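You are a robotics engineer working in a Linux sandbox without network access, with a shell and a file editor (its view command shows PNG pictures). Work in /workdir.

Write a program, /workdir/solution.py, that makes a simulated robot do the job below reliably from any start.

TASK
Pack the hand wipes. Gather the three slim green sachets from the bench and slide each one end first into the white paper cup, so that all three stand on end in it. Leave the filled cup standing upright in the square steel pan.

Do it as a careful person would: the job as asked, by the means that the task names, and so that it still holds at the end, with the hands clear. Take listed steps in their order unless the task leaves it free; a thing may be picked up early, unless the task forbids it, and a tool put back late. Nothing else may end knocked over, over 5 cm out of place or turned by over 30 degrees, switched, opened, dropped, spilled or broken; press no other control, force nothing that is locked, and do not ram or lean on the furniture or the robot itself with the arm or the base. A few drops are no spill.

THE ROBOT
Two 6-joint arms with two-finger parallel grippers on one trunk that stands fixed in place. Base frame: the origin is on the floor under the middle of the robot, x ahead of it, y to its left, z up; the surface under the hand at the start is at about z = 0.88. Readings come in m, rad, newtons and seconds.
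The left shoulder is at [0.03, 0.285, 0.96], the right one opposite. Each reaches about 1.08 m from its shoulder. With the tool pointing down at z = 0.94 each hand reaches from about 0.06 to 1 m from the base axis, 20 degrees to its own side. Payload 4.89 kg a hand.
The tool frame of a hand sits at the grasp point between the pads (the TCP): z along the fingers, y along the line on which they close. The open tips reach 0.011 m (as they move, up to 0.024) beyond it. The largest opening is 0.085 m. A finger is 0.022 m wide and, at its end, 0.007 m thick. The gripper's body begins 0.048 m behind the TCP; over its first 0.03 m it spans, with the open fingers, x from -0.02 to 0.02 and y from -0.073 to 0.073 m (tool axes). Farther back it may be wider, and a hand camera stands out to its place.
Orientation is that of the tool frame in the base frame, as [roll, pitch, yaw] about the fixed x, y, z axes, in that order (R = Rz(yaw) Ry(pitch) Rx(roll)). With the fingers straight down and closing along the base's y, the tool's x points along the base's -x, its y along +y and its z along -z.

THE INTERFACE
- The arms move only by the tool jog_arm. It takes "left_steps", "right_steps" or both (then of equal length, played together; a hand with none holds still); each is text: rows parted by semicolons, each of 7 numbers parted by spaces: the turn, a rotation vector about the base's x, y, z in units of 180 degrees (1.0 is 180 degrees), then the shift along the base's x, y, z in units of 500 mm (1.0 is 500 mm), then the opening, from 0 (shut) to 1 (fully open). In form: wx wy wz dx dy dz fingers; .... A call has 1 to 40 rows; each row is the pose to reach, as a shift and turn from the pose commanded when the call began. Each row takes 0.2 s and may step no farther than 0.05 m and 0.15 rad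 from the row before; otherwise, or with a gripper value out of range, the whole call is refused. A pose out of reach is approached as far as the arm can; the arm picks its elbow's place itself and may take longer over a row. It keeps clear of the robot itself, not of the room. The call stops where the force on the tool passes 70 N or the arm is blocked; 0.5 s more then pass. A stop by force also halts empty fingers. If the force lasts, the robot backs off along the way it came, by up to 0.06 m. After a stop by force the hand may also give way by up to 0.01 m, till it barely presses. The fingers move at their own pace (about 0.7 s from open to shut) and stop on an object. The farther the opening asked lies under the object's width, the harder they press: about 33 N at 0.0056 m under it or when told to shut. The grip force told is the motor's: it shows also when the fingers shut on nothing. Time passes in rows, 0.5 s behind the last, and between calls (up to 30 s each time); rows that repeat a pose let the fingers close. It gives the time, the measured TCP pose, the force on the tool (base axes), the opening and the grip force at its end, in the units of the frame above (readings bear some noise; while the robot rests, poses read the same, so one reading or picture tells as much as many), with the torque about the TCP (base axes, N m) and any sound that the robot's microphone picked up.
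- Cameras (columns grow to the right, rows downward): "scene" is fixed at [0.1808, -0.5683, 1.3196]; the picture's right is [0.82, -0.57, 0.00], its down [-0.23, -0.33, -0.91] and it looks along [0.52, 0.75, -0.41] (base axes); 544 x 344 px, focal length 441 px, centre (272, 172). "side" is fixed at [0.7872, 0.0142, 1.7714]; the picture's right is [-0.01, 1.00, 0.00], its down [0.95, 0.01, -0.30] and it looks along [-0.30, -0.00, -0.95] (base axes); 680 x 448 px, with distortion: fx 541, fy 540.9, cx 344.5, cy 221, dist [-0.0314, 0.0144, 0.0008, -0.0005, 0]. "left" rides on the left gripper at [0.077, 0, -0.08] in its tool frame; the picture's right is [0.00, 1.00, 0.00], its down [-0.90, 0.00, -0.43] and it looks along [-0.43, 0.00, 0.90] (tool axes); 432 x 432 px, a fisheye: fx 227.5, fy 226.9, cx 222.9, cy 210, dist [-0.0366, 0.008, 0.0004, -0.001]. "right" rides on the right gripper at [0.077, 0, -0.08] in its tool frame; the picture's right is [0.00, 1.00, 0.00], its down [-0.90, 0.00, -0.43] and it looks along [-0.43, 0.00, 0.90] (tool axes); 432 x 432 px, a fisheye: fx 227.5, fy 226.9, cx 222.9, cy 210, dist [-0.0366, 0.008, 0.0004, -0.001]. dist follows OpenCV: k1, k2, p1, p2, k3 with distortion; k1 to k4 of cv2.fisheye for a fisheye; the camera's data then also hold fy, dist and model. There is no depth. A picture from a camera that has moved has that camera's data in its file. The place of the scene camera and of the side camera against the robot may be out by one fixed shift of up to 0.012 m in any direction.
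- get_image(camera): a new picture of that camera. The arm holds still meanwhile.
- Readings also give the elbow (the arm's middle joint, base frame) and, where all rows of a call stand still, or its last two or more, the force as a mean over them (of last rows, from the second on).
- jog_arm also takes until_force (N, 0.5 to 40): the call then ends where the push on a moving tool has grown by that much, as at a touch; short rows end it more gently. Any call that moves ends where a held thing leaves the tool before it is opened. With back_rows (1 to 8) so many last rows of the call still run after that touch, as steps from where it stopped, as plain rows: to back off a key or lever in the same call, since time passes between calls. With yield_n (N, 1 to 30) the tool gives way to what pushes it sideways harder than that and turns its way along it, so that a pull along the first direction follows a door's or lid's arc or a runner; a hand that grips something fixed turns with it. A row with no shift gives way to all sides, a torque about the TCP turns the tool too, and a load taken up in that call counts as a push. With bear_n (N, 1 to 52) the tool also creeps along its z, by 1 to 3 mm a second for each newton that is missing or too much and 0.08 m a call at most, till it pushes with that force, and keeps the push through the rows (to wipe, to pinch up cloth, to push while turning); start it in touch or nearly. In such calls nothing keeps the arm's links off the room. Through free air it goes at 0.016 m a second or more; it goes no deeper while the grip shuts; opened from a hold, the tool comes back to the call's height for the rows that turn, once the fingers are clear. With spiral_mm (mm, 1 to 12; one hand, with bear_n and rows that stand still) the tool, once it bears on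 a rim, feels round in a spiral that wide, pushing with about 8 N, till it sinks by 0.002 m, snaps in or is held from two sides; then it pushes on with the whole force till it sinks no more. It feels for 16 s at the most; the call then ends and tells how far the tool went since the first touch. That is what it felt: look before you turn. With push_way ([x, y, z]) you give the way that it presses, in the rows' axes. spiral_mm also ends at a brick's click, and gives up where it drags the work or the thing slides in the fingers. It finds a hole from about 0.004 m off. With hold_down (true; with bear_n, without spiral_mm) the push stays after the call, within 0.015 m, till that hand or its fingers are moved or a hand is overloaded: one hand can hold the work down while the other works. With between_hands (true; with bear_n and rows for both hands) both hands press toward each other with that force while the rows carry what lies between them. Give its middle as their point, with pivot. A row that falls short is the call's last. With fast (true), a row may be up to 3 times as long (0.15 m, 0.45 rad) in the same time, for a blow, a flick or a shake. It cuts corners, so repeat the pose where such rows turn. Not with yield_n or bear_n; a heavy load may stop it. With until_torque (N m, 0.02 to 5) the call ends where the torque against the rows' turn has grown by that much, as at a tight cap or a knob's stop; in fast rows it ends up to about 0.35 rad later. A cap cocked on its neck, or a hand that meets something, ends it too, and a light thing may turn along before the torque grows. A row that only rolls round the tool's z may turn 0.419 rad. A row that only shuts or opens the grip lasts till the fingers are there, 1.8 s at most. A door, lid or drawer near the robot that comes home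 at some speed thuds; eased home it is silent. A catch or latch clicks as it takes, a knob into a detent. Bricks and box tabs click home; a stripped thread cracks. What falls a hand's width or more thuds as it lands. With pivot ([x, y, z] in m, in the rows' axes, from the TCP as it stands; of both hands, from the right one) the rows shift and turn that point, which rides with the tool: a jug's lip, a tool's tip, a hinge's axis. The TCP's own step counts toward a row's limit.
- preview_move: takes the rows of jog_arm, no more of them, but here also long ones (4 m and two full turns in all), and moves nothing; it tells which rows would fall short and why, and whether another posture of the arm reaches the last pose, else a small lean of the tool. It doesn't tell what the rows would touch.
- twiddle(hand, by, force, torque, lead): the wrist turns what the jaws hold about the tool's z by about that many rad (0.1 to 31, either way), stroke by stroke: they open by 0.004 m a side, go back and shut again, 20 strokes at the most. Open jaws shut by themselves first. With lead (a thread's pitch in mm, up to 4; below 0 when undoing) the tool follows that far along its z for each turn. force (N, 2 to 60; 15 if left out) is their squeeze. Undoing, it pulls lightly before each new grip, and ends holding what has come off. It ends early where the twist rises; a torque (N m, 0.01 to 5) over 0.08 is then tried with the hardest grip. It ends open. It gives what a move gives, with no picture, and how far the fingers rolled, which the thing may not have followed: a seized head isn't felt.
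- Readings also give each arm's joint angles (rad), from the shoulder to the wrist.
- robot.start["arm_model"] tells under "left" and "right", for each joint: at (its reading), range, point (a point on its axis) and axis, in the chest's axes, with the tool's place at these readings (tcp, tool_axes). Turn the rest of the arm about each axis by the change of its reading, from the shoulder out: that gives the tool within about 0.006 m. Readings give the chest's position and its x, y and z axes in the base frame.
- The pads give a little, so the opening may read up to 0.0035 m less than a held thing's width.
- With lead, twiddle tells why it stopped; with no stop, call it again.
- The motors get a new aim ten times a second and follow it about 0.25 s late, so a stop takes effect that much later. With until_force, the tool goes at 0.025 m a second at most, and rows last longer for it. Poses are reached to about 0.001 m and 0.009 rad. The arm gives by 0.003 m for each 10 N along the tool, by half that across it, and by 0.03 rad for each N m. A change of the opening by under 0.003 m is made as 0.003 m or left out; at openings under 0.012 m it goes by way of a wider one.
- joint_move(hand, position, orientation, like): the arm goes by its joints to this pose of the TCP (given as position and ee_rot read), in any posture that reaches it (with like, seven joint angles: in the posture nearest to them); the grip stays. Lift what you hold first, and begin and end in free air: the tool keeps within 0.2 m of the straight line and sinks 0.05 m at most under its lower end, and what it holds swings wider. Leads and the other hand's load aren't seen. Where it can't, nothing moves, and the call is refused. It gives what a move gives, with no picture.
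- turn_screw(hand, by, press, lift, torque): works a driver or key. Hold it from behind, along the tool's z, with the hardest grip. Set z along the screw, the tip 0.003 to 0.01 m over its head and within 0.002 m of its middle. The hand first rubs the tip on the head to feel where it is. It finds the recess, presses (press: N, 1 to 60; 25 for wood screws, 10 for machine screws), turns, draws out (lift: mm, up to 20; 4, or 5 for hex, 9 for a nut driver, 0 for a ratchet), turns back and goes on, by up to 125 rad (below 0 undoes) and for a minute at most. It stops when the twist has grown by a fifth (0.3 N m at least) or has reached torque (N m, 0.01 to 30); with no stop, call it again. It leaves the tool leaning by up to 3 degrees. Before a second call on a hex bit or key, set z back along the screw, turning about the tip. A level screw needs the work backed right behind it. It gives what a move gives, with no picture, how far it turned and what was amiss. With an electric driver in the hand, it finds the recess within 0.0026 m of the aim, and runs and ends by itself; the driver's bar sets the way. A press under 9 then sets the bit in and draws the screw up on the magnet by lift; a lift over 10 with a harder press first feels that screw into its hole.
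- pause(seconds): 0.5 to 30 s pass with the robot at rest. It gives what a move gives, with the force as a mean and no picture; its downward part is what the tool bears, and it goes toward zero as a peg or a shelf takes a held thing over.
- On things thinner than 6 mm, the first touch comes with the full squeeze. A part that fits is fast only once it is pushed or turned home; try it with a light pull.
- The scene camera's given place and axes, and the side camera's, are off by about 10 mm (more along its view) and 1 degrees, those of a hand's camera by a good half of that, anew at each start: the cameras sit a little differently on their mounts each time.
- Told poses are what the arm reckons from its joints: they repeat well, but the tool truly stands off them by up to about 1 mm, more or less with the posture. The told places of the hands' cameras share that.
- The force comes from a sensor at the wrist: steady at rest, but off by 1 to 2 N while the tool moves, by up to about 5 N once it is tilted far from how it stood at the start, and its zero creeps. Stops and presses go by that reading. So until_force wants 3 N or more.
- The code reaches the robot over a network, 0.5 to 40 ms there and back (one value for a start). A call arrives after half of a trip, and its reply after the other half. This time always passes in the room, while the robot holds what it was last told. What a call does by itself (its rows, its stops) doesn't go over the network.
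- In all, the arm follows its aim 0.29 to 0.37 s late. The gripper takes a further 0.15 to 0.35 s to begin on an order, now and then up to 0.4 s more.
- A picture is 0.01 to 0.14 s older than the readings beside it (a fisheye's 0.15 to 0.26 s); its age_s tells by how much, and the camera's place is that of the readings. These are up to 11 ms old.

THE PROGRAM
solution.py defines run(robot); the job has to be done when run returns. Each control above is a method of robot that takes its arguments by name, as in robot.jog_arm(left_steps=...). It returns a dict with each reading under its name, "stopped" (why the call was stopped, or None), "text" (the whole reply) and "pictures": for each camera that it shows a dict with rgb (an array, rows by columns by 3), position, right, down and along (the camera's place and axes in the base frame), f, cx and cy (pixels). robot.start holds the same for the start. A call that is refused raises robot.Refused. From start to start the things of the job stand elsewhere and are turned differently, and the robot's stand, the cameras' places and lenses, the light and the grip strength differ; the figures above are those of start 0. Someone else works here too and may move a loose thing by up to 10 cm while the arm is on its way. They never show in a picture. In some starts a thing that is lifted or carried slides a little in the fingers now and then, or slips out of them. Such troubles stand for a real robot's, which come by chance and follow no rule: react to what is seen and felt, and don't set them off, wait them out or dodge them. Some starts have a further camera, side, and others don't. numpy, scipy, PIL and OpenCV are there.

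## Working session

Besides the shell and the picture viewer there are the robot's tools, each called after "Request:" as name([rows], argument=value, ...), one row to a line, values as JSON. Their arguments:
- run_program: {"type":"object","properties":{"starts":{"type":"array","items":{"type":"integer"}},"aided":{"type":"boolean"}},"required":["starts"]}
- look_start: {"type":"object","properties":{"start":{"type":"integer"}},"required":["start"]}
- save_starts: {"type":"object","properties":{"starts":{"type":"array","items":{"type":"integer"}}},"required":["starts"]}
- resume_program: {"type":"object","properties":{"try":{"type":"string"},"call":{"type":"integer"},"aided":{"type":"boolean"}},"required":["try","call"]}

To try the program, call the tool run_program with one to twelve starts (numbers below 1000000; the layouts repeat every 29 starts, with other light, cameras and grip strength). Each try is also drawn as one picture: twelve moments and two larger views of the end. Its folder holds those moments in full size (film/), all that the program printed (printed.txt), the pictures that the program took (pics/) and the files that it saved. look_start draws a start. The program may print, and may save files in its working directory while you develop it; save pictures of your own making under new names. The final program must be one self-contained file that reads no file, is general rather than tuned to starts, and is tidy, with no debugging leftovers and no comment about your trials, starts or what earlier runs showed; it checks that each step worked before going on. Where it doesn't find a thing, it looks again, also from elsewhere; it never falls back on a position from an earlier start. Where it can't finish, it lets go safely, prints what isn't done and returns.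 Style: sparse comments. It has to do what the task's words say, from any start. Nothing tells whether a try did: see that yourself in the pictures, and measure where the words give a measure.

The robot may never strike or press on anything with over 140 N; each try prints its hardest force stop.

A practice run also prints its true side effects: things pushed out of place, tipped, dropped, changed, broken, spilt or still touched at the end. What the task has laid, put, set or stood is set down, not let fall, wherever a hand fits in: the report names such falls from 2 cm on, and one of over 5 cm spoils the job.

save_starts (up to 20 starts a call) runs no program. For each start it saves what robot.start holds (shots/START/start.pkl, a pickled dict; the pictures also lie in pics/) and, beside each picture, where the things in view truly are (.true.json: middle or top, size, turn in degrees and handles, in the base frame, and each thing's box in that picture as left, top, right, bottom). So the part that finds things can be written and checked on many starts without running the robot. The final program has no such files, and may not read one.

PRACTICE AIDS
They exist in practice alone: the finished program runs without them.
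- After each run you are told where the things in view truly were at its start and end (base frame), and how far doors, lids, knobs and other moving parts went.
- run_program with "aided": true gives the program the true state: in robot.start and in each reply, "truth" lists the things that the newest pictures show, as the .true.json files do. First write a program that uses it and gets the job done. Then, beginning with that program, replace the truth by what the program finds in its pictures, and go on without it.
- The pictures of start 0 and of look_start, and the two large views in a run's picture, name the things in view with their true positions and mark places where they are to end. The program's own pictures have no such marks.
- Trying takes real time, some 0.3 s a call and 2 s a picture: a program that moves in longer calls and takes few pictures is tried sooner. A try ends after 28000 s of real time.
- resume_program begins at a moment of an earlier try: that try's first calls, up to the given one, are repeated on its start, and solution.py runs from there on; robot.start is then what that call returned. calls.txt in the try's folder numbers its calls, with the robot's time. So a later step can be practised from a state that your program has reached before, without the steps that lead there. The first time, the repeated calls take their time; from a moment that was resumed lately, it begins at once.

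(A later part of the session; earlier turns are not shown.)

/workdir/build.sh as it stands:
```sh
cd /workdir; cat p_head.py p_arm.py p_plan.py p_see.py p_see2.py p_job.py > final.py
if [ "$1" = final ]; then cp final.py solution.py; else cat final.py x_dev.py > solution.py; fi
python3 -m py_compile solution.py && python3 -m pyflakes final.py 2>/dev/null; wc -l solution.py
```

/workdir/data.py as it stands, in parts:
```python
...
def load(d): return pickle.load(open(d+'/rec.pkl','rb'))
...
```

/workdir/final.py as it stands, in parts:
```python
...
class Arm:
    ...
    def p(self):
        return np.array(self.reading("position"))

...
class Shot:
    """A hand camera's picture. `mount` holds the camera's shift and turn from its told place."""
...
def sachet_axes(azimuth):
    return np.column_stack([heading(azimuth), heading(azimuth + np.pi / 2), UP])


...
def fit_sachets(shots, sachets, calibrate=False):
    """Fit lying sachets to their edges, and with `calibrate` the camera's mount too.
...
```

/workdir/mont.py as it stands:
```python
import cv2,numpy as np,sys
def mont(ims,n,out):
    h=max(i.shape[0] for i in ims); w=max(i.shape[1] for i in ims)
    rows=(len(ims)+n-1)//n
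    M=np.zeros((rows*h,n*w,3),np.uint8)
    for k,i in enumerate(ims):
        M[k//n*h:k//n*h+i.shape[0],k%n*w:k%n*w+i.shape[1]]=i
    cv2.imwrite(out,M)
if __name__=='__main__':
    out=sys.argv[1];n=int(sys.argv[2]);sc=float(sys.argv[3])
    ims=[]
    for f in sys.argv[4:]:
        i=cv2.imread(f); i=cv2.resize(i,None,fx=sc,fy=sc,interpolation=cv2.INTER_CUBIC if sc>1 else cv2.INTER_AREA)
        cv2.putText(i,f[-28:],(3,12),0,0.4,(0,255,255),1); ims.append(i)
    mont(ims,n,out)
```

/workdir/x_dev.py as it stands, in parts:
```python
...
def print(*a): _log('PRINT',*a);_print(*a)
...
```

Request:
run_program(starts=[1,3,5,8,10,12,14,18,21,25], aided=true)

```text
start 1: the program ran to its end; ended at 750 s after 353 calls; force stops 0; side effects: none; picture: runs/016_start1/film.png
truly, at the start (base frame, m): wipe sachet middle [0.581, -0.17, 0.882], turned -90.0 degrees; wipes cup top [0.811, 0.084, 0.886], turned -29.0 degrees; wipe sachet middle [0.581, 0.01, 0.882], turned -90.0 degrees; wipe sachet middle [0.581, -0.08, 0.882], turned -90.0 degrees; paper cup middle [0.811, 0.084, 0.934], turned -29.0 degrees; steel pan top [0.637, 0.189, 0.884], turned -91.0 degrees; steel food pan middle [0.637, 0.189, 0.93], turned -91.0 degrees
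truly, at the end (base frame, m): wipe sachet middle [0.667, 0.043, 0.886], turned -174.0 degrees; wipes cup top [0.811, 0.084, 0.886], turned -29.0 degrees; wipe sachet middle [0.703, 0.037, 0.882], turned 121.0 degrees; wipe sachet middle [0.584, -0.082, 0.882], turned -90.0 degrees; paper cup middle [0.811, 0.084, 0.934], turned -29.0 degrees; steel pan top [0.637, 0.189, 0.884], turned -91.0 degrees; steel food pan middle [0.637, 0.189, 0.93], turned -91.0 degrees; dish brush middle [0.615, -0.62, 0.9], turned -90.0 degrees; supplies cabinet drawer middle [0.737, -0.265, 0.744], slid to 0.0 (shut 0.0, open 0.475)
truly, parts that move: supplies cabinet drawer slides from 0 (shut) to 475 (open) mm: 0 at the start, 0 to 0 on the way, 0 at the end; top utensil cabinet drawer slides from 0 (shut) to 475 (open) mm: 0 at the start, 0 to 0 on the way, 0 at the end; second utensil cabinet drawer slides from 0 (shut) to 475 (open) mm: 0 at the start, 0 to 0 on the way, 0 at the end
Looking again: the left arm was stopped: simulated slip.
Looking again: the left arm was stopped: simulated slip.
Looking again: the left arm was stopped: simulated slip.
Looking again: the cup isn't where it was.
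Looking again: the cup isn't where it was.
Looking again: the cup isn't where it was.
Looking again: the cup isn't where it was.
Looking again: the cup isn't where it was.
Looking again: the cup isn't where it was.
Looking again: the cup isn't where it was.
Stopped: too many setbacks.
Not done: only 0 of the 3 sachets were put in the cup.
Not done: the filled cup wasn't seen standing in the pan.

start 3: the program ran to its end; ended at 575 s after 302 calls; force stops 0; side effects: wipes cup tipped; wipes cup was dropped, not set down; picture: runs/016_start3/film.png
truly, at the start (base frame, m): wipe sachet middle [0.631, -0.12, 0.882], turned -90.0 degrees; wipes cup top [0.836, 0.27, 0.886], turned -171.0 degrees; wipe sachet middle [0.631, 0.06, 0.882], turned -90.0 degrees; wipe sachet middle [0.631, -0.03, 0.882], turned -90.0 degrees; paper cup middle [0.836, 0.27, 0.934], turned -171.0 degrees; steel pan top [0.776, 0.429, 0.884], turned -103.0 degrees; steel food pan middle [0.776, 0.429, 0.93], turned -103.0 degrees; top utensil cabinet drawer middle [0.788, 0.315, 0.749], slid to 0.0 (shut 0.0, open 0.475)
truly, at the end (base frame, m): wipe sachet middle [0.788, 0.461, 0.898], turned -104.0 degrees; wipes cup top [0.734, 0.469, 0.912], turned -127.0 degrees; wipe sachet middle [0.784, 0.458, 0.902], turned 75.0 degrees; wipe sachet middle [0.784, 0.454, 0.904], turned 75.0 degrees; paper cup middle [0.781, 0.457, 0.916], turned -127.0 degrees; steel pan top [0.776, 0.429, 0.884], turned -103.0 degrees; steel food pan middle [0.776, 0.429, 0.93], turned -103.0 degrees; side plate middle [0.915, 0.719, 0.909], turned -39.0 degrees; side plate middle [0.915, 0.72, 0.902], turned -56.0 degrees; side plate middle [0.915, 0.719, 0.896], turned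 -73.0 degrees; side plate middle [0.915, 0.72, 0.89], turned -90.0 degrees; fork middle [0.992, -0.088, 0.883], turned -88.0 degrees; fork middle [1.0, -0.122, 0.883], turned -93.0 degrees; top utensil cabinet drawer middle [0.788, 0.315, 0.749], slid to 0.0 (shut 0.0, open 0.475)
truly, parts that move: top utensil cabinet drawer slides from 0 (shut) to 475 (open) mm: 0 at the start, 0 to 0 on the way, 0 at the end; supplies cabinet drawer slides from 0 (shut) to 475 (open) mm: 0 at the start, 0 to 0 on the way, 0 at the end; second utensil cabinet drawer slides from 0 (shut) to 475 (open) mm: 0 at the start, 0 to 0 on the way, 0 at the end; dial turns from 0 (shut) to 355 (open) degrees: 0 at the start, 0 to 0 on the way, 0 at the end
Looking again: the sachet isn't in the fingers.
Looking again: the left arm was stopped: simulated slip.
Looking again: the left arm was stopped: simulated slip.
Looking again: the left arm was stopped: simulated slip.
Stopped: no cup is seen standing on the bench.
Not done: the filled cup wasn't seen standing in the pan.

start 5: the program ran to its end; ended at 743 s after 369 calls; force stops 0; side effects: none; picture: runs/016_start5/film.png
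truly, at the start (base frame, m): wipe sachet middle [0.581, -0.22, 0.882], turned -90.0 degrees; wipes cup top [0.779, 0.022, 0.886], turned -46.0 degrees; wipe sachet middle [0.581, -0.04, 0.882], turned -90.0 degrees; wipe sachet middle [0.581, -0.13, 0.882], turned -90.0 degrees; paper cup middle [0.779, 0.022, 0.934], turned -46.0 degrees; steel pan top [0.632, 0.296, 0.884], turned 174.0 degrees; steel food pan middle [0.632, 0.296, 0.93], turned 174.0 degrees; top utensil cabinet drawer middle [0.738, 0.215, 0.749], slid to 0.0 (shut 0.0, open 0.475)
truly, at the end (base frame, m): wipe sachet middle [0.735, 0.022, 0.882], turned 90.0 degrees; wipes cup top [0.558, 0.236, 0.986], turned -14.0 degrees; wipe sachet middle [0.569, 0.241, 1.035], turned 121.0 degrees; wipe sachet middle [0.571, 0.244, 1.035], turned 121.0 degrees; paper cup middle [0.558, 0.236, 1.034], turned -14.0 degrees; steel pan top [0.632, 0.296, 0.884], turned 174.0 degrees; fork middle [0.942, -0.188, 0.883], turned -88.0 degrees; steel food pan middle [0.632, 0.296, 0.93], turned 174.0 degrees; fork middle [0.95, -0.222, 0.883], turned -93.0 degrees
truly, parts that move: top utensil cabinet drawer slides from 0 (shut) to 475 (open) mm: 0 at the start, 0 to 0 on the way, 0 at the end; supplies cabinet drawer slides from 0 (shut) to 475 (open) mm: 0 at the start, 0 to 0 on the way, 0 at the end; dial turns from 0 (shut) to 355 (open) degrees: 0 at the start, 0 to 0 on the way, 0 at the end; second utensil cabinet drawer slides from 0 (shut) to 475 (open) mm: 0 at the start, 0 to 0 on the way, 0 at the end
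Looking again: the left arm was stopped: simulated slip.
Looking again: the left arm was stopped: simulated slip.
Looking again: the sachet isn't in the fingers.
Looking again: the sachet isn't where it was.
Looking again: the left arm was stopped: simulated slip.
Stopped: no cup is seen standing on the bench.
Not done: only 1 of the 3 sachets were put in the cup.
Not done: the filled cup wasn't seen standing in the pan.

start 8: the program ran to its end; ended at 566 s after 283 calls; force stops 0; side effects: none; picture: runs/016_start8/film.png
truly, at the start (base frame, m): wipe sachet middle [0.631, -0.22, 0.882], turned -90.0 degrees; wipes cup top [0.923, -0.019, 0.886], turned -99.0 degrees; wipe sachet middle [0.631, -0.04, 0.882], turned -90.0 degrees; wipe sachet middle [0.631, -0.13, 0.882], turned -90.0 degrees; paper cup middle [0.923, -0.019, 0.934], turned -99.0 degrees; steel pan top [0.634, 0.293, 0.884], turned -105.0 degrees; steel food pan middle [0.634, 0.293, 0.93], turned -105.0 degrees
truly, at the end (base frame, m): wipe sachet middle [0.628, 0.288, 0.938], turned 113.0 degrees; wipes cup top [0.636, 0.292, 0.89], turned -77.0 degrees; wipe sachet middle [0.624, 0.288, 0.938], turned -67.0 degrees; wipe sachet middle [0.632, 0.291, 0.938], turned 113.0 degrees; paper cup middle [0.636, 0.292, 0.938], turned -77.0 degrees; steel pan top [0.634, 0.293, 0.884], turned -105.0 degrees; steel food pan middle [0.634, 0.293, 0.93], turned -105.0 degrees; dish brush middle [0.665, -0.67, 0.9], turned -90.0 degrees
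truly, parts that move: supplies cabinet drawer slides from 0 (shut) to 475 (open) mm: 0 at the start, 0 to 0 on the way, 0 at the end; top utensil cabinet drawer slides from 0 (shut) to 475 (open) mm: 0 at the start, 0 to 0 on the way, 0 at the end; spray bottle trigger turns from 0 (shut) to 20 (open) degrees: -0 at the start, -0 to -0 on the way, -0 at the end; dial turns from 0 (shut) to 355 (open) degrees: 0 at the start, 0 to 0 on the way, 0 at the end; second utensil cabinet drawer slides from 0 (shut) to 475 (open) mm: 0 at the start, 0 to 0 on the way, 0 at the end
Looking again: the left arm was stopped: simulated slip.
Looking again: the sachet isn't in the fingers.
Looking again: the left arm was stopped: simulated slip.
Looking again: the left arm was stopped: simulated slip.
Not done: only 2 of the 3 sachets were put in the cup.

start 10: the program ran to its end; ended at 543 s after 288 calls; force stops 0; side effects: wipes cup was dropped, not set down; picture: runs/016_start10/film.png
truly, at the start (base frame, m): wipe sachet middle [0.581, -0.12, 0.882], turned -90.0 degrees; wipes cup top [0.782, -0.059, 0.886], turned -81.0 degrees; wipe sachet middle [0.581, 0.06, 0.882], turned -90.0 degrees; wipe sachet middle [0.581, -0.03, 0.882], turned -90.0 degrees; paper cup middle [0.782, -0.059, 0.934], turned -81.0 degrees; steel pan top [0.646, 0.468, 0.884], turned 179.0 degrees; steel food pan middle [0.646, 0.468, 0.93], turned 179.0 degrees; top utensil cabinet drawer middle [0.738, 0.315, 0.749], slid to 0.0 (shut 0.0, open 0.475); supplies cabinet drawer middle [0.737, -0.215, 0.744], slid to 0.0 (shut 0.0, open 0.475)
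truly, at the end (base frame, m): wipe sachet middle [0.584, 0.336, 0.933], turned -180.0 degrees; wipes cup top [0.583, 0.346, 0.886], turned -25.0 degrees; wipe sachet middle [0.585, 0.34, 0.933], turned -180.0 degrees; wipe sachet middle [0.584, 0.345, 0.933], turned -180.0 degrees; paper cup middle [0.583, 0.346, 0.934], turned -25.0 degrees; steel pan top [0.646, 0.468, 0.884], turned 179.0 degrees; dinner plate middle [0.895, -0.28, 0.892], turned -90.0 degrees; fork middle [0.95, -0.122, 0.883], turned -93.0 degrees; fork middle [0.942, -0.088, 0.883], turned -88.0 degrees; steel mixing bowl middle [1.08, 0.01, 0.942], turned -90.0 degrees; spray bottle trigger middle [1.192, -0.192, 1.105], turned to -0.0 degrees (shut 0.0, open 20.0); spray bottle middle [1.16, -0.21, 1.015], turned -150.0 degrees; steel food pan middle [0.646, 0.468, 0.93], turned 179.0 degrees; mug middle [0.82, -0.5, 0.927], turned -130.0 degrees; mug middle [0.96, -0.52, 0.927], turned -70.0 degrees; measuring jug middle [1.14, -0.4, 0.952], turned -110.0 degrees
truly, parts that move: top utensil cabinet drawer slides from 0 (shut) to 475 (open) mm: 0 at the start, 0 to 0 on the way, 0 at the end; supplies cabinet drawer slides from 0 (shut) to 475 (open) mm: 0 at the start, 0 to 0 on the way, 0 at the end; second utensil cabinet drawer slides from 0 (shut) to 475 (open) mm: 0 at the start, 0 to 0 on the way, 0 at the end; spray bottle trigger turns from 0 (shut) to 20 (open) degrees: -0 at the start, -0 to -0 on the way, -0 at the end; dial turns from 0 (shut) to 355 (open) degrees: 0 at the start, 0 to 0 on the way, 0 at the end
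Looking again: the left arm was stopped: simulated slip.
Looking again: the left arm was stopped: simulated slip.
Looking again: the left arm was stopped: simulated slip.
Looking again: the left arm was stopped: simulated slip.
Stopped: no cup is seen standing on the bench.
Not done: the filled cup wasn't seen standing in the pan.

start 12: the program ran to its end; ended at 619 s after 310 calls; force stops 0; side effects: wipes cup tipped; wipes cup was dropped, not set down; picture: runs/016_start12/film.png
truly, at the start (base frame, m): wipe sachet middle [0.581, -0.12, 0.882], turned -90.0 degrees; wipes cup top [0.811, 0.163, 0.886], turned 62.0 degrees; wipe sachet middle [0.581, 0.06, 0.882], turned -90.0 degrees; wipe sachet middle [0.581, -0.03, 0.882], turned -90.0 degrees; paper cup middle [0.811, 0.163, 0.934], turned 62.0 degrees; steel pan top [0.649, 0.261, 0.884], turned -111.0 degrees; steel food pan middle [0.649, 0.261, 0.93], turned -111.0 degrees; top utensil cabinet drawer middle [0.738, 0.315, 0.749], slid to 0.0 (shut 0.0, open 0.475)
truly, at the end (base frame, m): wipe sachet middle [0.653, 0.249, 0.901], turned 71.0 degrees; wipes cup top [0.598, 0.268, 0.913], turned 68.0 degrees; wipe sachet middle [0.65, 0.246, 0.898], turned 71.0 degrees; wipe sachet middle [0.655, 0.252, 0.904], turned 73.0 degrees; paper cup middle [0.643, 0.253, 0.916], turned 68.0 degrees; steel pan top [0.649, 0.261, 0.884], turned -111.0 degrees; dinner plate middle [0.895, -0.28, 0.892], turned -90.0 degrees; steel food pan middle [0.649, 0.261, 0.93], turned -111.0 degrees; fork middle [0.942, -0.088, 0.883], turned -88.0 degrees; fork middle [0.95, -0.122, 0.883], turned -93.0 degrees
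truly, parts that move: top utensil cabinet drawer slides from 0 (shut) to 475 (open) mm: 0 at the start, 0 to 0 on the way, 0 at the end; dial turns from 0 (shut) to 355 (open) degrees: 0 at the start, 0 to 0 on the way, 0 at the end; supplies cabinet drawer slides from 0 (shut) to 475 (open) mm: 0 at the start, 0 to 0 on the way, 0 at the end; second utensil cabinet drawer slides from 0 (shut) to 475 (open) mm: 0 at the start, 0 to 0 on the way, 0 at the end
Looking again: the left arm was stopped: simulated slip.
Looking again: the left arm was stopped: simulated slip.
Looking again: the left arm was stopped: simulated slip.
Looking again: the left arm was stopped: simulated slip.
Stopped: no cup is seen standing on the bench.
Not done: only 2 of the 3 sachets were put in the cup.
Not done: the filled cup wasn't seen standing in the pan.

start 14: the program ran to its end; ended at 422 s after 219 calls; force stops 0; side effects: none; picture: runs/016_start14/film.png
truly, at the start (base frame, m): wipe sachet middle [0.681, -0.12, 0.882], turned -90.0 degrees; wipes cup top [0.851, 0.158, 0.886], turned -101.0 degrees; wipe sachet middle [0.681, 0.06, 0.882], turned -90.0 degrees; wipe sachet middle [0.681, -0.03, 0.882], turned -90.0 degrees; paper cup middle [0.851, 0.158, 0.934], turned -101.0 degrees; steel pan top [0.659, 0.292, 0.884], turned -11.0 degrees; steel food pan middle [0.659, 0.292, 0.93], turned -11.0 degrees
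truly, at the end (base frame, m): wipe sachet middle [0.696, -0.082, 0.884], turned -112.0 degrees; wipes cup top [0.851, 0.158, 0.886], turned -101.0 degrees; wipe sachet middle [0.763, 0.183, 0.882], turned 172.0 degrees; wipe sachet middle [0.679, -0.029, 0.882], turned -91.0 degrees; paper cup middle [0.851, 0.158, 0.934], turned -101.0 degrees; steel pan top [0.659, 0.292, 0.884], turned -11.0 degrees; steel food pan middle [0.659, 0.292, 0.93], turned -11.0 degrees; fork middle [1.042, -0.088, 0.883], turned -88.0 degrees; top utensil cabinet drawer middle [0.838, 0.315, 0.749], slid to 0.0 (shut 0.0, open 0.475); fork middle [1.05, -0.122, 0.883], turned -93.0 degrees; dish brush middle [0.715, -0.57, 0.9], turned -90.0 degrees
truly, parts that move: dial turns from 0 (shut) to 355 (open) degrees: 0 at the start, 0 to 0 on the way, 0 at the end; supplies cabinet drawer slides from 0 (shut) to 475 (open) mm: 0 at the start, 0 to 0 on the way, 0 at the end; top utensil cabinet drawer slides from 0 (shut) to 475 (open) mm: 0 at the start, 0 to 0 on the way, 0 at the end; second utensil cabinet drawer slides from 0 (shut) to 475 (open) mm: 0 at the start, 0 to 0 on the way, 0 at the end
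Looking again: the left arm was stopped: simulated slip.
Looking again: the left arm was stopped: simulated slip.
Looking again: the left arm was stopped: simulated slip.
Looking again: the sachet isn't where it was.
Looking again: the sachet isn't where it was.
Looking again: the sachet isn't where it was.
Looking again: the sachet isn't where it was.
Looking again: the sachet isn't where it was.
Looking again: the sachet isn't where it was.
Looking again: the sachet isn't where it was.
Stopped: too many setbacks.
Not done: only 0 of the 3 sachets were put in the cup.
Not done: the filled cup wasn't seen standing in the pan.

start 18: the program ran to its end; ended at 506 s after 269 calls; force stops 0; side effects: wipes cup was dropped, not set down; picture: runs/016_start18/film.png
truly, at the start (base frame, m): wipe sachet middle [0.631, -0.12, 0.882], turned -90.0 degrees; wipes cup top [0.935, 0.074, 0.886], turned 146.0 degrees; wipe sachet middle [0.631, 0.06, 0.882], turned -90.0 degrees; wipe sachet middle [0.631, -0.03, 0.882], turned -90.0 degrees; paper cup middle [0.935, 0.074, 0.934], turned 146.0 degrees; steel pan top [0.619, 0.355, 0.884], turned 140.0 degrees; steel food pan middle [0.619, 0.355, 0.93], turned 140.0 degrees
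truly, at the end (base frame, m): wipe sachet middle [0.711, 0.194, 0.934], turned 100.0 degrees; wipes cup top [0.722, 0.199, 0.886], turned 149.0 degrees; wipe sachet middle [0.719, 0.197, 0.934], turned 100.0 degrees; wipe sachet middle [0.715, 0.196, 0.934], turned 100.0 degrees; paper cup middle [0.722, 0.199, 0.934], turned 149.0 degrees; steel pan top [0.619, 0.355, 0.884], turned 140.0 degrees; steel mixing bowl middle [1.13, 0.01, 0.942], turned -90.0 degrees; fork middle [0.992, -0.088, 0.883], turned -88.0 degrees; fork middle [1.0, -0.122, 0.883], turned -93.0 degrees; dish rack middle [1.1, 0.39, 0.943], turned -90.0 degrees; steel food pan middle [0.619, 0.355, 0.93], turned 140.0 degrees
truly, parts that move: dial turns from 0 (shut) to 355 (open) degrees: 0 at the start, 0 to 0 on the way, 0 at the end; supplies cabinet drawer slides from 0 (shut) to 475 (open) mm: 0 at the start, 0 to 0 on the way, 0 at the end; top utensil cabinet drawer slides from 0 (shut) to 475 (open) mm: 0 at the start, 0 to 0 on the way, 0 at the end; second utensil cabinet drawer slides from 0 (shut) to 475 (open) mm: 0 at the start, 0 to 0 on the way, 0 at the end; spray bottle trigger turns from 0 (shut) to 20 (open) degrees: -0 at the start, -0 to -0 on the way, -0 at the end
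Looking again: the left arm was stopped: simulated slip.
Looking again: the left arm was stopped: simulated slip.
Looking again: the left arm was stopped: simulated slip.
Stopped: no cup is seen standing on the bench.
Not done: the filled cup wasn't seen standing in the pan.

start 21: the program ran to its end; ended at 478 s after 244 calls; force stops 0; side effects: none; picture: runs/016_start21/film.png
truly, at the start (base frame, m): wipe sachet middle [0.631, -0.17, 0.882], turned -90.0 degrees; wipes cup top [0.839, 0.115, 0.886], turned -9.0 degrees; wipe sachet middle [0.631, 0.01, 0.882], turned -90.0 degrees; wipe sachet middle [0.631, -0.08, 0.882], turned -90.0 degrees; paper cup middle [0.839, 0.115, 0.934], turned -9.0 degrees; steel pan top [0.623, 0.163, 0.884], turned 32.0 degrees; steel food pan middle [0.623, 0.163, 0.93], turned 32.0 degrees; top utensil cabinet drawer middle [0.788, 0.265, 0.749], slid to 0.0 (shut 0.0, open 0.475)
truly, at the end (base frame, m): wipe sachet middle [0.715, 0.05, 0.886], turned 166.0 degrees; wipes cup top [0.839, 0.115, 0.886], turned -9.0 degrees; wipe sachet middle [0.85, 0.124, 0.934], turned 129.0 degrees; wipe sachet middle [0.731, 0.091, 0.882], turned 158.0 degrees; paper cup middle [0.839, 0.115, 0.934], turned -9.0 degrees; steel pan top [0.623, 0.163, 0.884], turned 32.0 degrees; steel food pan middle [0.623, 0.163, 0.93], turned 32.0 degrees; fork middle [0.992, -0.138, 0.883], turned -88.0 degrees; fork middle [1.0, -0.172, 0.883], turned -93.0 degrees; dish brush middle [0.665, -0.62, 0.9], turned -90.0 degrees; top utensil cabinet drawer middle [0.788, 0.265, 0.749], slid to 0.0 (shut 0.0, open 0.475)
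truly, parts that move: top utensil cabinet drawer slides from 0 (shut) to 475 (open) mm: 0 at the start, 0 to 0 on the way, 0 at the end; supplies cabinet drawer slides from 0 (shut) to 475 (open) mm: 0 at the start, 0 to 0 on the way, 0 at the end; second utensil cabinet drawer slides from 0 (shut) to 475 (open) mm: 0 at the start, 0 to 0 on the way, 0 at the end
Looking again: the left arm was stopped: simulated slip.
Looking again: the left arm was stopped: simulated slip.
Looking again: the left arm was stopped: simulated slip.
Looking again: the sachet isn't where it was.
Looking again: the sachet isn't where it was.
Looking again: the sachet isn't where it was.
Looking again: the sachet isn't where it was.
Looking again: the sachet isn't where it was.
Looking again: the sachet isn't where it was.
Looking again: the sachet isn't where it was.
Stopped: too many setbacks.
Not done: only 1 of the 3 sachets were put in the cup.
Not done: the filled cup wasn't seen standing in the pan.

start 25: the program ran to its end; ended at 568 s after 285 calls; force stops 0; side effects: none; picture: runs/016_start25/film.png
truly, at the start (base frame, m): wipe sachet middle [0.631, -0.17, 0.882], turned -90.0 degrees; wipes cup top [0.844, 0.152, 0.886], turned -10.0 degrees; wipe sachet middle [0.631, 0.01, 0.882], turned -90.0 degrees; wipe sachet middle [0.631, -0.08, 0.882], turned -90.0 degrees; paper cup middle [0.844, 0.152, 0.934], turned -10.0 degrees; steel pan top [0.628, 0.146, 0.884], turned -57.0 degrees; steel food pan middle [0.628, 0.146, 0.93], turned -57.0 degrees
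truly, at the end (base frame, m): wipe sachet middle [0.853, 0.163, 0.935], turned -49.0 degrees; wipes cup top [0.844, 0.156, 0.886], turned -9.0 degrees; wipe sachet middle [0.856, 0.168, 0.935], turned 131.0 degrees; wipe sachet middle [0.816, 0.065, 0.882], turned 54.0 degrees; paper cup middle [0.844, 0.156, 0.934], turned -9.0 degrees; steel pan top [0.628, 0.146, 0.884], turned -57.0 degrees; steel food pan middle [0.628, 0.146, 0.93], turned -57.0 degrees; dish brush middle [0.665, -0.62, 0.9], turned -90.0 degrees; top utensil cabinet drawer middle [0.788, 0.265, 0.749], slid to 0.0 (shut 0.0, open 0.475); dish rack middle [1.1, 0.34, 0.943], turned -90.0 degrees
truly, parts that move: supplies cabinet drawer slides from 0 (shut) to 475 (open) mm: 0 at the start, 0 to 0 on the way, 0 at the end; top utensil cabinet drawer slides from 0 (shut) to 475 (open) mm: 0 at the start, 0 to 0 on the way, 0 at the end; second utensil cabinet drawer slides from 0 (shut) to 475 (open) mm: 0 at the start, 0 to 0 on the way, 0 at the end
Looking again: the left arm was stopped: simulated slip.
Looking again: the left arm was stopped: simulated slip.
Looking again: the left arm was stopped: simulated slip.
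Looking again: the sachet isn't where it was.
Looking again: the sachet isn't where it was.
Looking again: the sachet isn't where it was.
Looking again: the sachet isn't where it was.
Looking again: there is no room to take a sachet.
Looking again: there is no room to take a sachet.
Looking again: there is no room to take a sachet.
Stopped: too many setbacks.
Not done: only 2 of the 3 sachets were put in the cup.
Not done: the filled cup wasn't seen standing in the pan.
```

```bash
cd /workdir && python3 - <<'EOF'
import re,ast
for n in [1,3,5,8,10,12,14,18,21,25]:
    print('==',n)
    for l in open(f'runs/016_start{n}/log.txt'):
        if 'SLIP' in l:
            head=l[:l.index('[(')] if '[(' in l else l
            T=ast.literal_eval(l[l.index('[('):]) if '[(' in l else []
            T=[t for t in T if not (t[0]=='wipe ' and abs(t[2]+90)<1.5 and t[1][2]==0.882)]
            print(head.strip(),' '.join('%s%s y%d t%s'%(t[0][0],t[1],t[2],t[3]) for t in T).replace('0.','.'))
EOF
```

```text
== 1
87.9 SLIP sachet 44 [0.8015 0.0819 1.108 ] w[.703, .037, .882] y121 t90 p[.811, .084, .934] y-29 t0
145.0 SLIP sachet 30 [0.6794 0.0184 1.0985] w[.667, .043, .886] y-174 t94 w[.703, .037, .882] y121 t90 p[.811, .084, .934] y-29 t0
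193.6 SLIP sachet 3 [ 0.5289 -0.0805  0.9315] w[.667, .043, .886] y-174 t94 w[.703, .037, .882] y121 t90 p[.811, .084, .934] y-29 t0
== 3
83.7 SLIP sachet 9 [ 0.5835 -0.0299  1.0596] p[.836, .27, .934] y-171 t0
146.8 SLIP sachet 14 [0.6085 0.0161 1.0682] w[.632, -.009, .882] y-99 t90 p[.836, .27, .934] y-171 t0
206.2 SLIP sachet 32 [0.7342 0.2081 1.104 ] w[.803, .169, .882] y97 t90 w[.632, -.009, .882] y-99 t90 p[.836, .27, .934] y-171 t0
418.9 SLIP cup 19 [0.7    0.4928 1.104 ] w[.788, .461, .898] y-104 t88 w[.784, .458, .902] y75 t92 w[.784, .454, .904] y75 t92 p[.781, .457, .916] y-127 t85
== 5
92.2 SLIP sachet 43 [0.763  0.0226 1.1085] w[.725, .022, .926] y90 t21 p[.779, .022, .934] y-45 t0
190.7 SLIP sachet 50 [0.7708 0.0209 1.1078] w[.725, .022, .926] y90 t21 w[.794, .022, .935] y90 t10 p[.779, .022, .934] y-45 t0
321.0 SLIP sachet 9 [ 0.5314 -0.0407  1.06  ] w[.725, .022, .926] y90 t21 w[.794, .022, .935] y90 t10 p[.779, .022, .934] y-45 t0
574.8 SLIP cup 26 [0.6    0.2707 1.1035] w[.735, .022, .882] y90 t90 w[.569, .241, 1.035] y121 t11 w[.571, .244, 1.035] y121 t11 p[.558, .236, 1.034] y-14 t0
== 8
95.9 SLIP sachet 48 [ 0.9151 -0.0203  1.1087] w[.94, -.02, .935] y91 t9 p[.923, -.019, .934] y-99 t0
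235.3 SLIP sachet 12 [ 0.583  -0.0404  1.0601] w[.94, -.02, .935] y91 t9 p[.923, -.019, .934] y-99 t0
305.3 SLIP sachet 35 [ 0.821  -0.0213  1.1065] w[.878, -.069, .882] y62 t90 w[.94, -.02, .935] y91 t9 p[.923, -.019, .934] y-99 t0
496.4 SLIP cup 14 [0.7854 0.123  1.1039] w[.809, .065, .934] y94 t14 w[.804, .066, .934] y-86 t167 w[.814, .066, .934] y95 t14 p[.817, .066, .934] y-96 t0
== 10
82.8 SLIP sachet 19 [ 0.5892 -0.1     1.0766] w[.62, -.105, .882] y-143 t90 p[.782, -.059, .934] y-81 t0
137.0 SLIP sachet 27 [ 0.6728 -0.0807  1.0953] w[.62, -.105, .882] y-143 t90 w[.655, -.016, .882] y-157 t90 p[.782, -.059, .934] y-81 t0
184.4 SLIP sachet 0 [ 0.5342 -0.032   0.9325] w[.62, -.105, .882] y-143 t90 w[.655, -.016, .882] y-157 t90 p[.782, -.059, .934] y-81 t0
397.8 SLIP cup 28 [0.5839 0.3923 1.1042] w[.584, .336, .933] y-180 t17 w[.585, .34, .933] y-180 t17 w[.584, .345, .933] y-180 t17 p[.583, .346, .934] y-25 t0
== 12
82.1 SLIP sachet 3 [ 0.5307 -0.0293  0.9315] p[.811, .163, .934] y62 t0
146.6 SLIP sachet 46 [0.8021 0.1619 1.1121] w[.825, .166, .934] y102 t11 p[.811, .163, .934] y62 t0
274.4 SLIP sachet 2 [ 0.5303 -0.0282  0.9312] w[.825, .166, .934] y102 t11 p[.811, .163, .934] y62 t0
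448.9 SLIP cup 19 [0.5501 0.2446 1.1037] w[.653, .249, .901] y71 t92 w[.65, .245, .898] y71 t92 w[.655, .252, .905] y73 t93 p[.643, .252, .916] y68 t86
== 14
78.5 SLIP sachet 7 [ 0.6316 -0.0285  1.0138] p[.851, .158, .934] y-101 t0
135.6 SLIP sachet 33 [0.748  0.1369 1.1045] w[.763, .183, .882] y172 t90 p[.851, .158, .934] y-101 t0
190.0 SLIP sachet 17 [ 0.6666 -0.0459  1.0734] w[.696, -.082, .884] y-112 t89 w[.763, .183, .882] y172 t90 p[.851, .158, .934] y-101 t0
== 18
87.3 SLIP sachet 27 [0.759  0.058  1.0927] w[.758, .087, .882] y180 t90 p[.935, .074, .934] y146 t0
192.2 SLIP sachet 27 [0.7595 0.0002 1.0927] w[.73, .011, .882] y-159 t90 w[.95, .075, .935] y96 t10 p[.935, .074, .934] y146 t0
260.7 SLIP sachet 50 [0.9267 0.0708 1.0108] w[.73, .011, .882] y-159 t90 w[.95, .075, .935] y96 t10 w[.945, .074, .935] y98 t11 p[.935, .074, .934] y146 t0
360.9 SLIP cup 19 [0.6715 0.2343 1.1043] w[.711, .194, .934] y100 t12 w[.719, .197, .934] y100 t12 w[.715, .196, .934] y100 t12 p[.722, .199, .934] y149 t0
== 21
85.2 SLIP sachet 30 [0.7154 0.0644 1.0982] w[.731, .091, .882] y158 t90 p[.839, .115, .934] y-9 t0
135.6 SLIP sachet 5 [ 0.5845 -0.1687  1.0141] w[.731, .091, .882] y158 t90 p[.839, .115, .934] y-9 t0
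192.9 SLIP sachet 30 [0.7147 0.047  1.0984] w[.715, .05, .886] y166 t90 w[.731, .091, .882] y158 t90 p[.839, .115, .934] y-9 t0
== 25
92.2 SLIP sachet 36 [0.7526 0.1366 1.108 ] w[.816, .065, .882] y54 t90 p[.844, .152, .934] y-10 t0
148.0 SLIP sachet 8 [ 0.5841 -0.1685  1.0138] w[.816, .065, .882] y54 t90 p[.844, .152, .934] y-10 t0
209.0 SLIP sachet 28 [0.704  0.0513 1.095 ] w[.719, .042, .882] y172 t90 w[.816, .065, .882] y54 t90 p[.844, .152, .934] y-10 t0
```

```bash
cd /workdir && for n in 1 14 21 25; do echo == $n; awk '$1>193' runs/016_start$n/log.txt | grep -v "look [0-9]* survey" | grep -vE "fit_rim.*, [0-9]*\)$" | grep -v SLIP | sed 's/array//g; s/0\.7504915783575618/43/' | cut -c1-190 | head -14; done; grep -E "fit_rim.*, 1\)|fit_hold" runs/016_start1/log.txt | tail -4;  echo; awk '$1>330' runs/016_start25/log.txt | grep -v "look [0-9]* survey" | grep -vE "fit_rim.*, [0-9]*\)$" | sed 's/array//g' | cut -c1-190 | head -12
```

```text
== 1
 193.6 PRINT Looking again: the left arm was stopped: simulated slip.
 219.0 fit_sachets ([[0.6999, 0.034, 0.5648], [0.5777, -0.0815, 0.0036], [0.6656, 0.0409, -1.4595]], ([0.45, 0.88, 0.56]), 6, '')
 219.0 cheapest ('a sachet', 0.05, 'left', [([ 0.5777, -0.0815,  0.0036]), 43, ([0.  , 0.  , 0.11])])
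 228.6 look 39 pick left
 228.6 fit_sachets ([[0.5779, -0.0811, 0.004]], ([1.]), 1, '')
 233.6 feel (0.0008, [1.3, -1.6, 0.9], '')
 233.6 look 40 pick left
 233.6 fit_sachets ([[0.5773, -0.0807, 0.0005]], ([1.]), 1, '')
 235.3 feel (0.0007, [1.0, -1.8, 0.8], '')
 237.3 feel (0.005, [1.8, -2.3, 1.3], 'stopped in row 7 (left hand): the force on the tool changed by as much')
 239.1 grip (0.036, 0.0409, 20.1)
 250.2 look 41 watch_sachet left
 250.2 fit_hold (8.6, ([ 0.001, -0.002]), 0.71)
 252.9 look 42 insert left
== 14
 214.5 fit_sachets ([[0.7629, 0.1839, 1.4338], [0.6962, -0.0809, -0.3873], [0.6791, -0.0281, -0.0132]], ([0.79, 0.85, 0.74]), 6, '')
 214.5 cheapest ('a sachet', 0.65, 'left', [([0.7629, 0.1839, 1.4338]), 0.6632251157578453, ([-0.0068, -0.0495,  0.11  ])])
 222.3 look 38 pick left
 222.3 fit_sachets ([[0.7623, 0.1839, 1.4286]], ([0.5]), 1, '')
 222.3 PRINT Looking again: the sachet isn't where it was.
 247.7 fit_sachets ([[0.763, 0.1838, 1.4299], [0.6961, -0.0807, -0.3845], [0.6791, -0.028, -0.0158]], ([0.8 , 0.85, 0.72]), 6, '')
 247.7 cheapest ('a sachet', 0.65, 'left', [([0.763 , 0.1838, 1.4299]), 0.6632251157578453, ([-0.007 , -0.0495,  0.11  ])])
 255.3 look 45 pick left
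 255.3 fit_sachets ([[0.7628, 0.1836, 1.4228]], ([0.5]), 1, '')
 255.3 PRINT Looking again: the sachet isn't where it was.
 280.7 fit_sachets ([[0.7629, 0.1835, 1.4306], [0.6961, -0.0811, -0.3866], [0.679, -0.0282, -0.0153]], ([0.78, 0.85, 0.78]), 6, '')
 280.7 cheapest ('a sachet', 0.65, 'left', [([0.7629, 0.1835, 1.4306]), 0.6632251157578453, ([-0.007 , -0.0495,  0.11  ])])
 288.6 look 52 pick left
 288.6 fit_sachets ([[0.7629, 0.1833, 1.4197]], ([0.5]), 1, '')
== 21
 217.9 fit_sachets ([[0.718, 0.0521, 1.3253], [0.6325, 0.0113, -0.0014], [0.7319, 0.0919, 1.1822]], ([0.51, 0.61, 0.49]), 6, '')
 217.9 cheapest ('a sachet', 0.41, 'left', [([ 0.6325,  0.0113, -0.0014]), 43, ([-0.05  ,  0.0001,  0.11  ])])
 227.5 look 38 pick left
 227.5 fit_sachets ([[0.6344, 0.0109, -0.0004]], ([1.]), 1, '')
 233.0 feel (0.0005, [0.7, -1.6, 2.4], '')
 233.0 look 39 pick left
 233.0 fit_sachets ([[0.6356, 0.0111, -0.0033]], ([1.]), 1, '')
 234.7 feel (0.0003, [1.1, -1.9, 1.7], '')
 236.5 feel (0.0064, [0.9, -2.4, 1.9], 'stopped in row 6 (left hand): the force on the tool changed by as much')
 238.3 grip (0.036, 0.0408, 20.7)
 249.1 look 40 watch_sachet left
 249.1 fit_hold (43.7, ([0.007, 0.001]), 0.88)
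 251.5 look 41 insert left
 257.4 feel (0.0002, [0.5, -1.8, 2.0], '')
== 25
 194.0 feel (0.0002, [-0.8, -2.1, -0.6], '')
 196.0 feel (0.0058, [-0.4, -2.1, -0.6], 'stopped in row 7 (left hand): the force on the tool changed by as much')
 198.1 grip (0.036, 0.0408, 17.6)
 209.0 PRINT Looking again: the left arm was stopped: simulated slip.
 236.8 look 44 locate left
 239.5 look 45 locate left
 239.5 fit_sachets ([[0.8176, 0.0657, -0.6207], [0.7208, 0.042, 1.4198], [0.6331, 0.01, 0.0043]], ([0.94, 0.61, 0.47]), 6, '')
 239.5 cheapest ('a sachet', 0.59, 'left', [([0.6331, 0.01  , 0.0043]), 43, ([-0.05  , -0.0002,  0.11  ])])
 248.1 look 46 pick left
 248.1 fit_sachets ([[0.6329, 0.0106, -0.0007]], ([1.]), 1, '')
 253.5 feel (0.0005, [-1.1, -2.0, -0.6], '')
 253.5 look 47 pick left
 253.5 fit_sachets ([[0.6324, 0.011, -0.0018]], ([1.]), 1, '')
 255.3 feel (0.001, [-0.9, -2.3, -0.3], '')
 648.8 fit_rim ('cup', array([0.8108, 0.0824, 0.    ]), 0.29, 1)
 725.4 fit_hold (7.9, array([ 0.001, -0.002]), 0.71)
 725.4 fit_rim ('cup', array([0.8086, 0.0828, 0.    ]), 0.74, 1)
 728.4 fit_rim ('cup', array([0.8104, 0.0828, 0.    ]), 0.3, 1)

 342.8 look 58 pick right
 342.8 fit_sachets ([[0.719, 0.042, 1.4201]], ([0.65]), 1, '')
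 342.8 PRINT Looking again: the sachet isn't where it was.
 371.7 fit_sachets ([[0.8177, 0.0656, -0.6186], [0.7209, 0.042, 1.4216]], ([0.94, 0.63]), 6, '')
 371.7 cheapest ('a sachet', 0.91, 'right', [([0.7209, 0.042 , 1.4216]), 0.7504915783575618, ([0.  , 0.  , 0.11])])
 385.5 look 65 pick right
 385.5 fit_sachets ([[0.7187, 0.0419, 1.4216]], ([0.65]), 1, '')
 385.5 PRINT Looking again: the sachet isn't where it was.
 414.3 fit_sachets ([[0.8176, 0.0655, -0.6217], [0.7209, 0.0421, 1.4209]], ([0.95, 0.62]), 6, '')
 414.3 cheapest ('a sachet', 0.91, 'right', [([0.7209, 0.0421, 1.4209]), 0.7504915783575618, ([0.  , 0.  , 0.11])])
 428.2 look 72 pick right
 428.2 fit_sachets ([[0.7189, 0.0422, 1.4214]], ([0.65]), 1, '')
```

```bash
cd /workdir && python3 - <<'EOF'
import pickle,cv2
from mont import mont
ims=[]
for n,idx in ((1,(41,42)),(14,(38,)),(25,(58,))):
    R=pickle.load(open(f'runs/016_start{n}/rec.pkl','rb'))
    for i in idx:
        r=R[i];im=r['pictures'][r['arm']]['rgb'][...,::-1].copy();cv2.putText(im,f"{n}:{i} {r['tag']}",(3,12),0,0.45,(0,255,255),1);ims.append(im)
R=pickle.load(open(f'runs/016_start21/rec.pkl','rb'))
r=[r for r in R if r['tag']=='pick'][-1];ims.append(r['pictures'][r['arm']]['rgb'][...,::-1].copy())
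R=pickle.load(open(f'runs/016_start1/rec.pkl','rb'))
r=R[40];ims.append(r['pictures'][r['arm']]['rgb'][...,::-1].copy())
mont(ims,3,'v/a.png')
EOF
```

```text
(no output)
```

View /workdir/v/a.png

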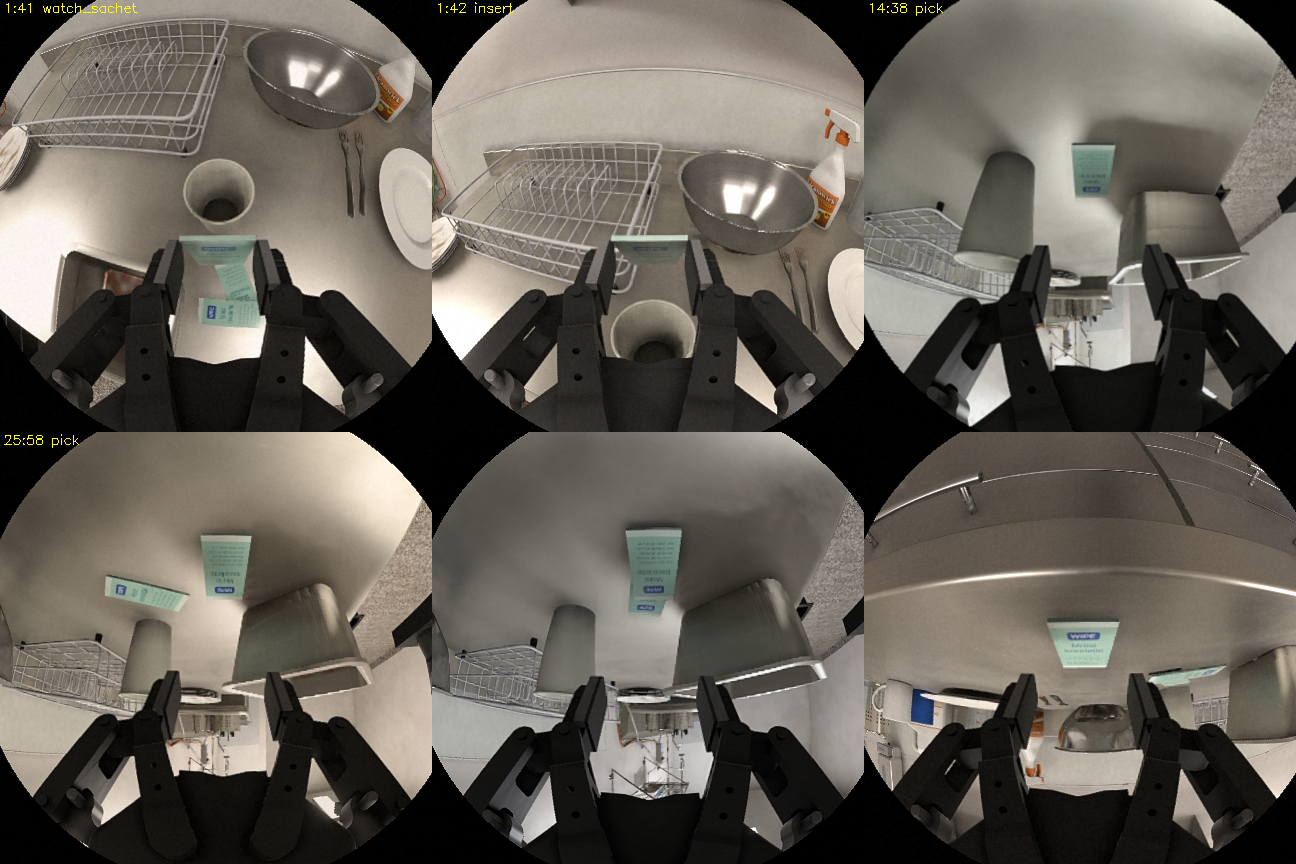

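```bash
cd /workdir && cat data.py | head -50 && cat > t15.py <<'EOF'
import sys,glob,pickle,importlib,numpy as np
from scipy.spatial.transform import Rotation
F=importlib.import_module(sys.argv[1])
def shot(r):
    a=r['arm'];q=r['r']
    return F.Shot(r['pictures'][a],r['mount'],np.array(q[a+'_position']),Rotation.from_euler('xyz',q[a+'_ee_rot']).as_matrix(),q[a+'_gripper_width'])
rng=np.random.default_rng(0)
def flat(r): return [np.array([*t['centre'][:2],np.radians(t['yaw']+90)]) for t in r['truth'] if t['name']=='wipe sachet' and abs(t['centre'][2]-.882)<.0011]
one=[];many=[];none=[]
for d in sorted(glob.glob('runs/016_*')):
    R=pickle.load(open(d+'/rec.pkl','rb'));seen=set()
    for i,r in enumerate(R):
        if r['tag']=='pick':
            s=shot(r);T=flat(r)
            if not T: continue
            aimp=s.p[:2]+s.R[:2,2]/np.linalg.norm(s.R[:2,2])*0.06
            t=min(T,key=lambda t:np.linalg.norm(t[:2]-aimp))
            key=(tuple(t.round(3)),round(s.p[2],2))
            if key in seen or np.linalg.norm(t[:2]-aimp)>0.06: continue
            seen.add(key)
            (f,),(sh,)=F.fit_sachets([s],[t+rng.normal(0,1,3)*[.002,.002,.01]])
            e=(f-t);ax=F.sachet_axes(t[2]);one.append((sh,*(1000*np.r_[e[:2],0]@ax)[:2],np.degrees(e[2])))
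            g=t+np.r_[(ax@[0,0.045*rng.choice([-1,1]),0])[:2]+(ax@[rng.uniform(-.08,.08),0,0])[:2],0]
            (f,),(sh,)=F.fit_sachets([s],[g])
            if np.linalg.norm(f[:2]-g[:2])<0.012: none.append(sh)
        if r['tag']=='survey' and i>13 and R[i-1]['tag']!='survey' and len(R)>i+5 and all(x['tag']=='survey' and x['arm']==r['arm'] for x in R[i:i+6]):
            T=list({tuple(t.round(4)):t for x in R[i:i+6] for t in flat(x)}.values());key=str(np.round(T,3))
            if not T or key in seen: continue
            seen.add(key);S=[shot(x) for x in R[i:i+6]]
            f,sh=F.fit_sachets(S,[t+rng.normal(0,1,3)*[.002,.002,.03] for t in T])
            many+=[(b,1000*np.linalg.norm(a[:2]-t[:2])) for a,b,t in zip(f,sh,T)]
np.set_printoptions(precision=2,suppress=True,linewidth=160)
one=np.array(one);many=np.array(many)
print('one',len(one),'share',np.sort(one[:,0])[:12],'abs err p50/p95/max',np.percentile(np.abs(one[:,1:]),[50,95,100],axis=0).T)
print('none',np.sort(none)[-8:],len(none))
print('many',len(many),'share',np.sort(many[:,0])[:12],np.median(many[:,0]),'err',np.percentile(many[:,1],[50,95,100]))
EOF
sh build.sh; cp final.py old.py; timeout 550 python3 t15.py old
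```

```text
import pickle,glob,sys,time
exec(''.join(open(f).read() for f in('p_head.py','p_arm.py','p_plan.py','p_see.py','p_see2.py','p_job.py')))
np.set_printoptions(precision=1,suppress=True,linewidth=200)
from mont import mont
DIRS=sorted(glob.glob('runs/00[56]_*'))
def load(d): return pickle.load(open(d+'/rec.pkl','rb'))
def mk(r,mount=None,arm=None):
    n=arm or r['arm'];q=r['r']
    return Shot(r['pictures'][n],r['mount'] if mount is None else mount,np.array(q[n+'_position']),Rotation.from_euler('xyz',q[n+'_ee_rot']).as_matrix(),q[n+'_gripper_width'])
def tr(r,name): return [t for t in r['truth'] if t['name']==name]
def lying(r): return [np.array([*t['centre'][:2],rad(t['yaw']+90)]) for t in tr(r,'wipe sachet') if t['centre'][2]<0.886]
def err(s,r):
    L=lying(r);l=min(L,key=lambda l:np.linalg.norm(l[:2]-s[:2]));return np.r_[(s[:2]-l[:2])*1000,np.degrees(wrap(s[2]-l[2],np.pi))]
def bgr(r): return r['pictures'][r['arm']]['rgb'][...,::-1].copy()
def draw(im,v,pts,c=(0,0,255)):
    for p in v.project(pts): cv2.circle(im,tuple(np.round(p).astype(int).tolist()),0,c,-1)
1105 solution.py
one 106 share [0.33 0.5  0.68 0.8  0.93 1.   1.   1.   1.   1.   1.   1.  ] abs err p50/p95/max [[1.71 3.9  4.81]
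 [0.71 1.36 4.78]
 [0.24 0.54 9.67]]
none [0.2  0.2  0.2  0.2  0.22 0.23 0.23 0.25] 87
many 87 share [0.44 0.45 0.46 0.47 0.48 0.48 0.48 0.49 0.49 0.49 0.5  0.5 ] 0.8042553191489362 err [1.74 4.32 4.54]
```

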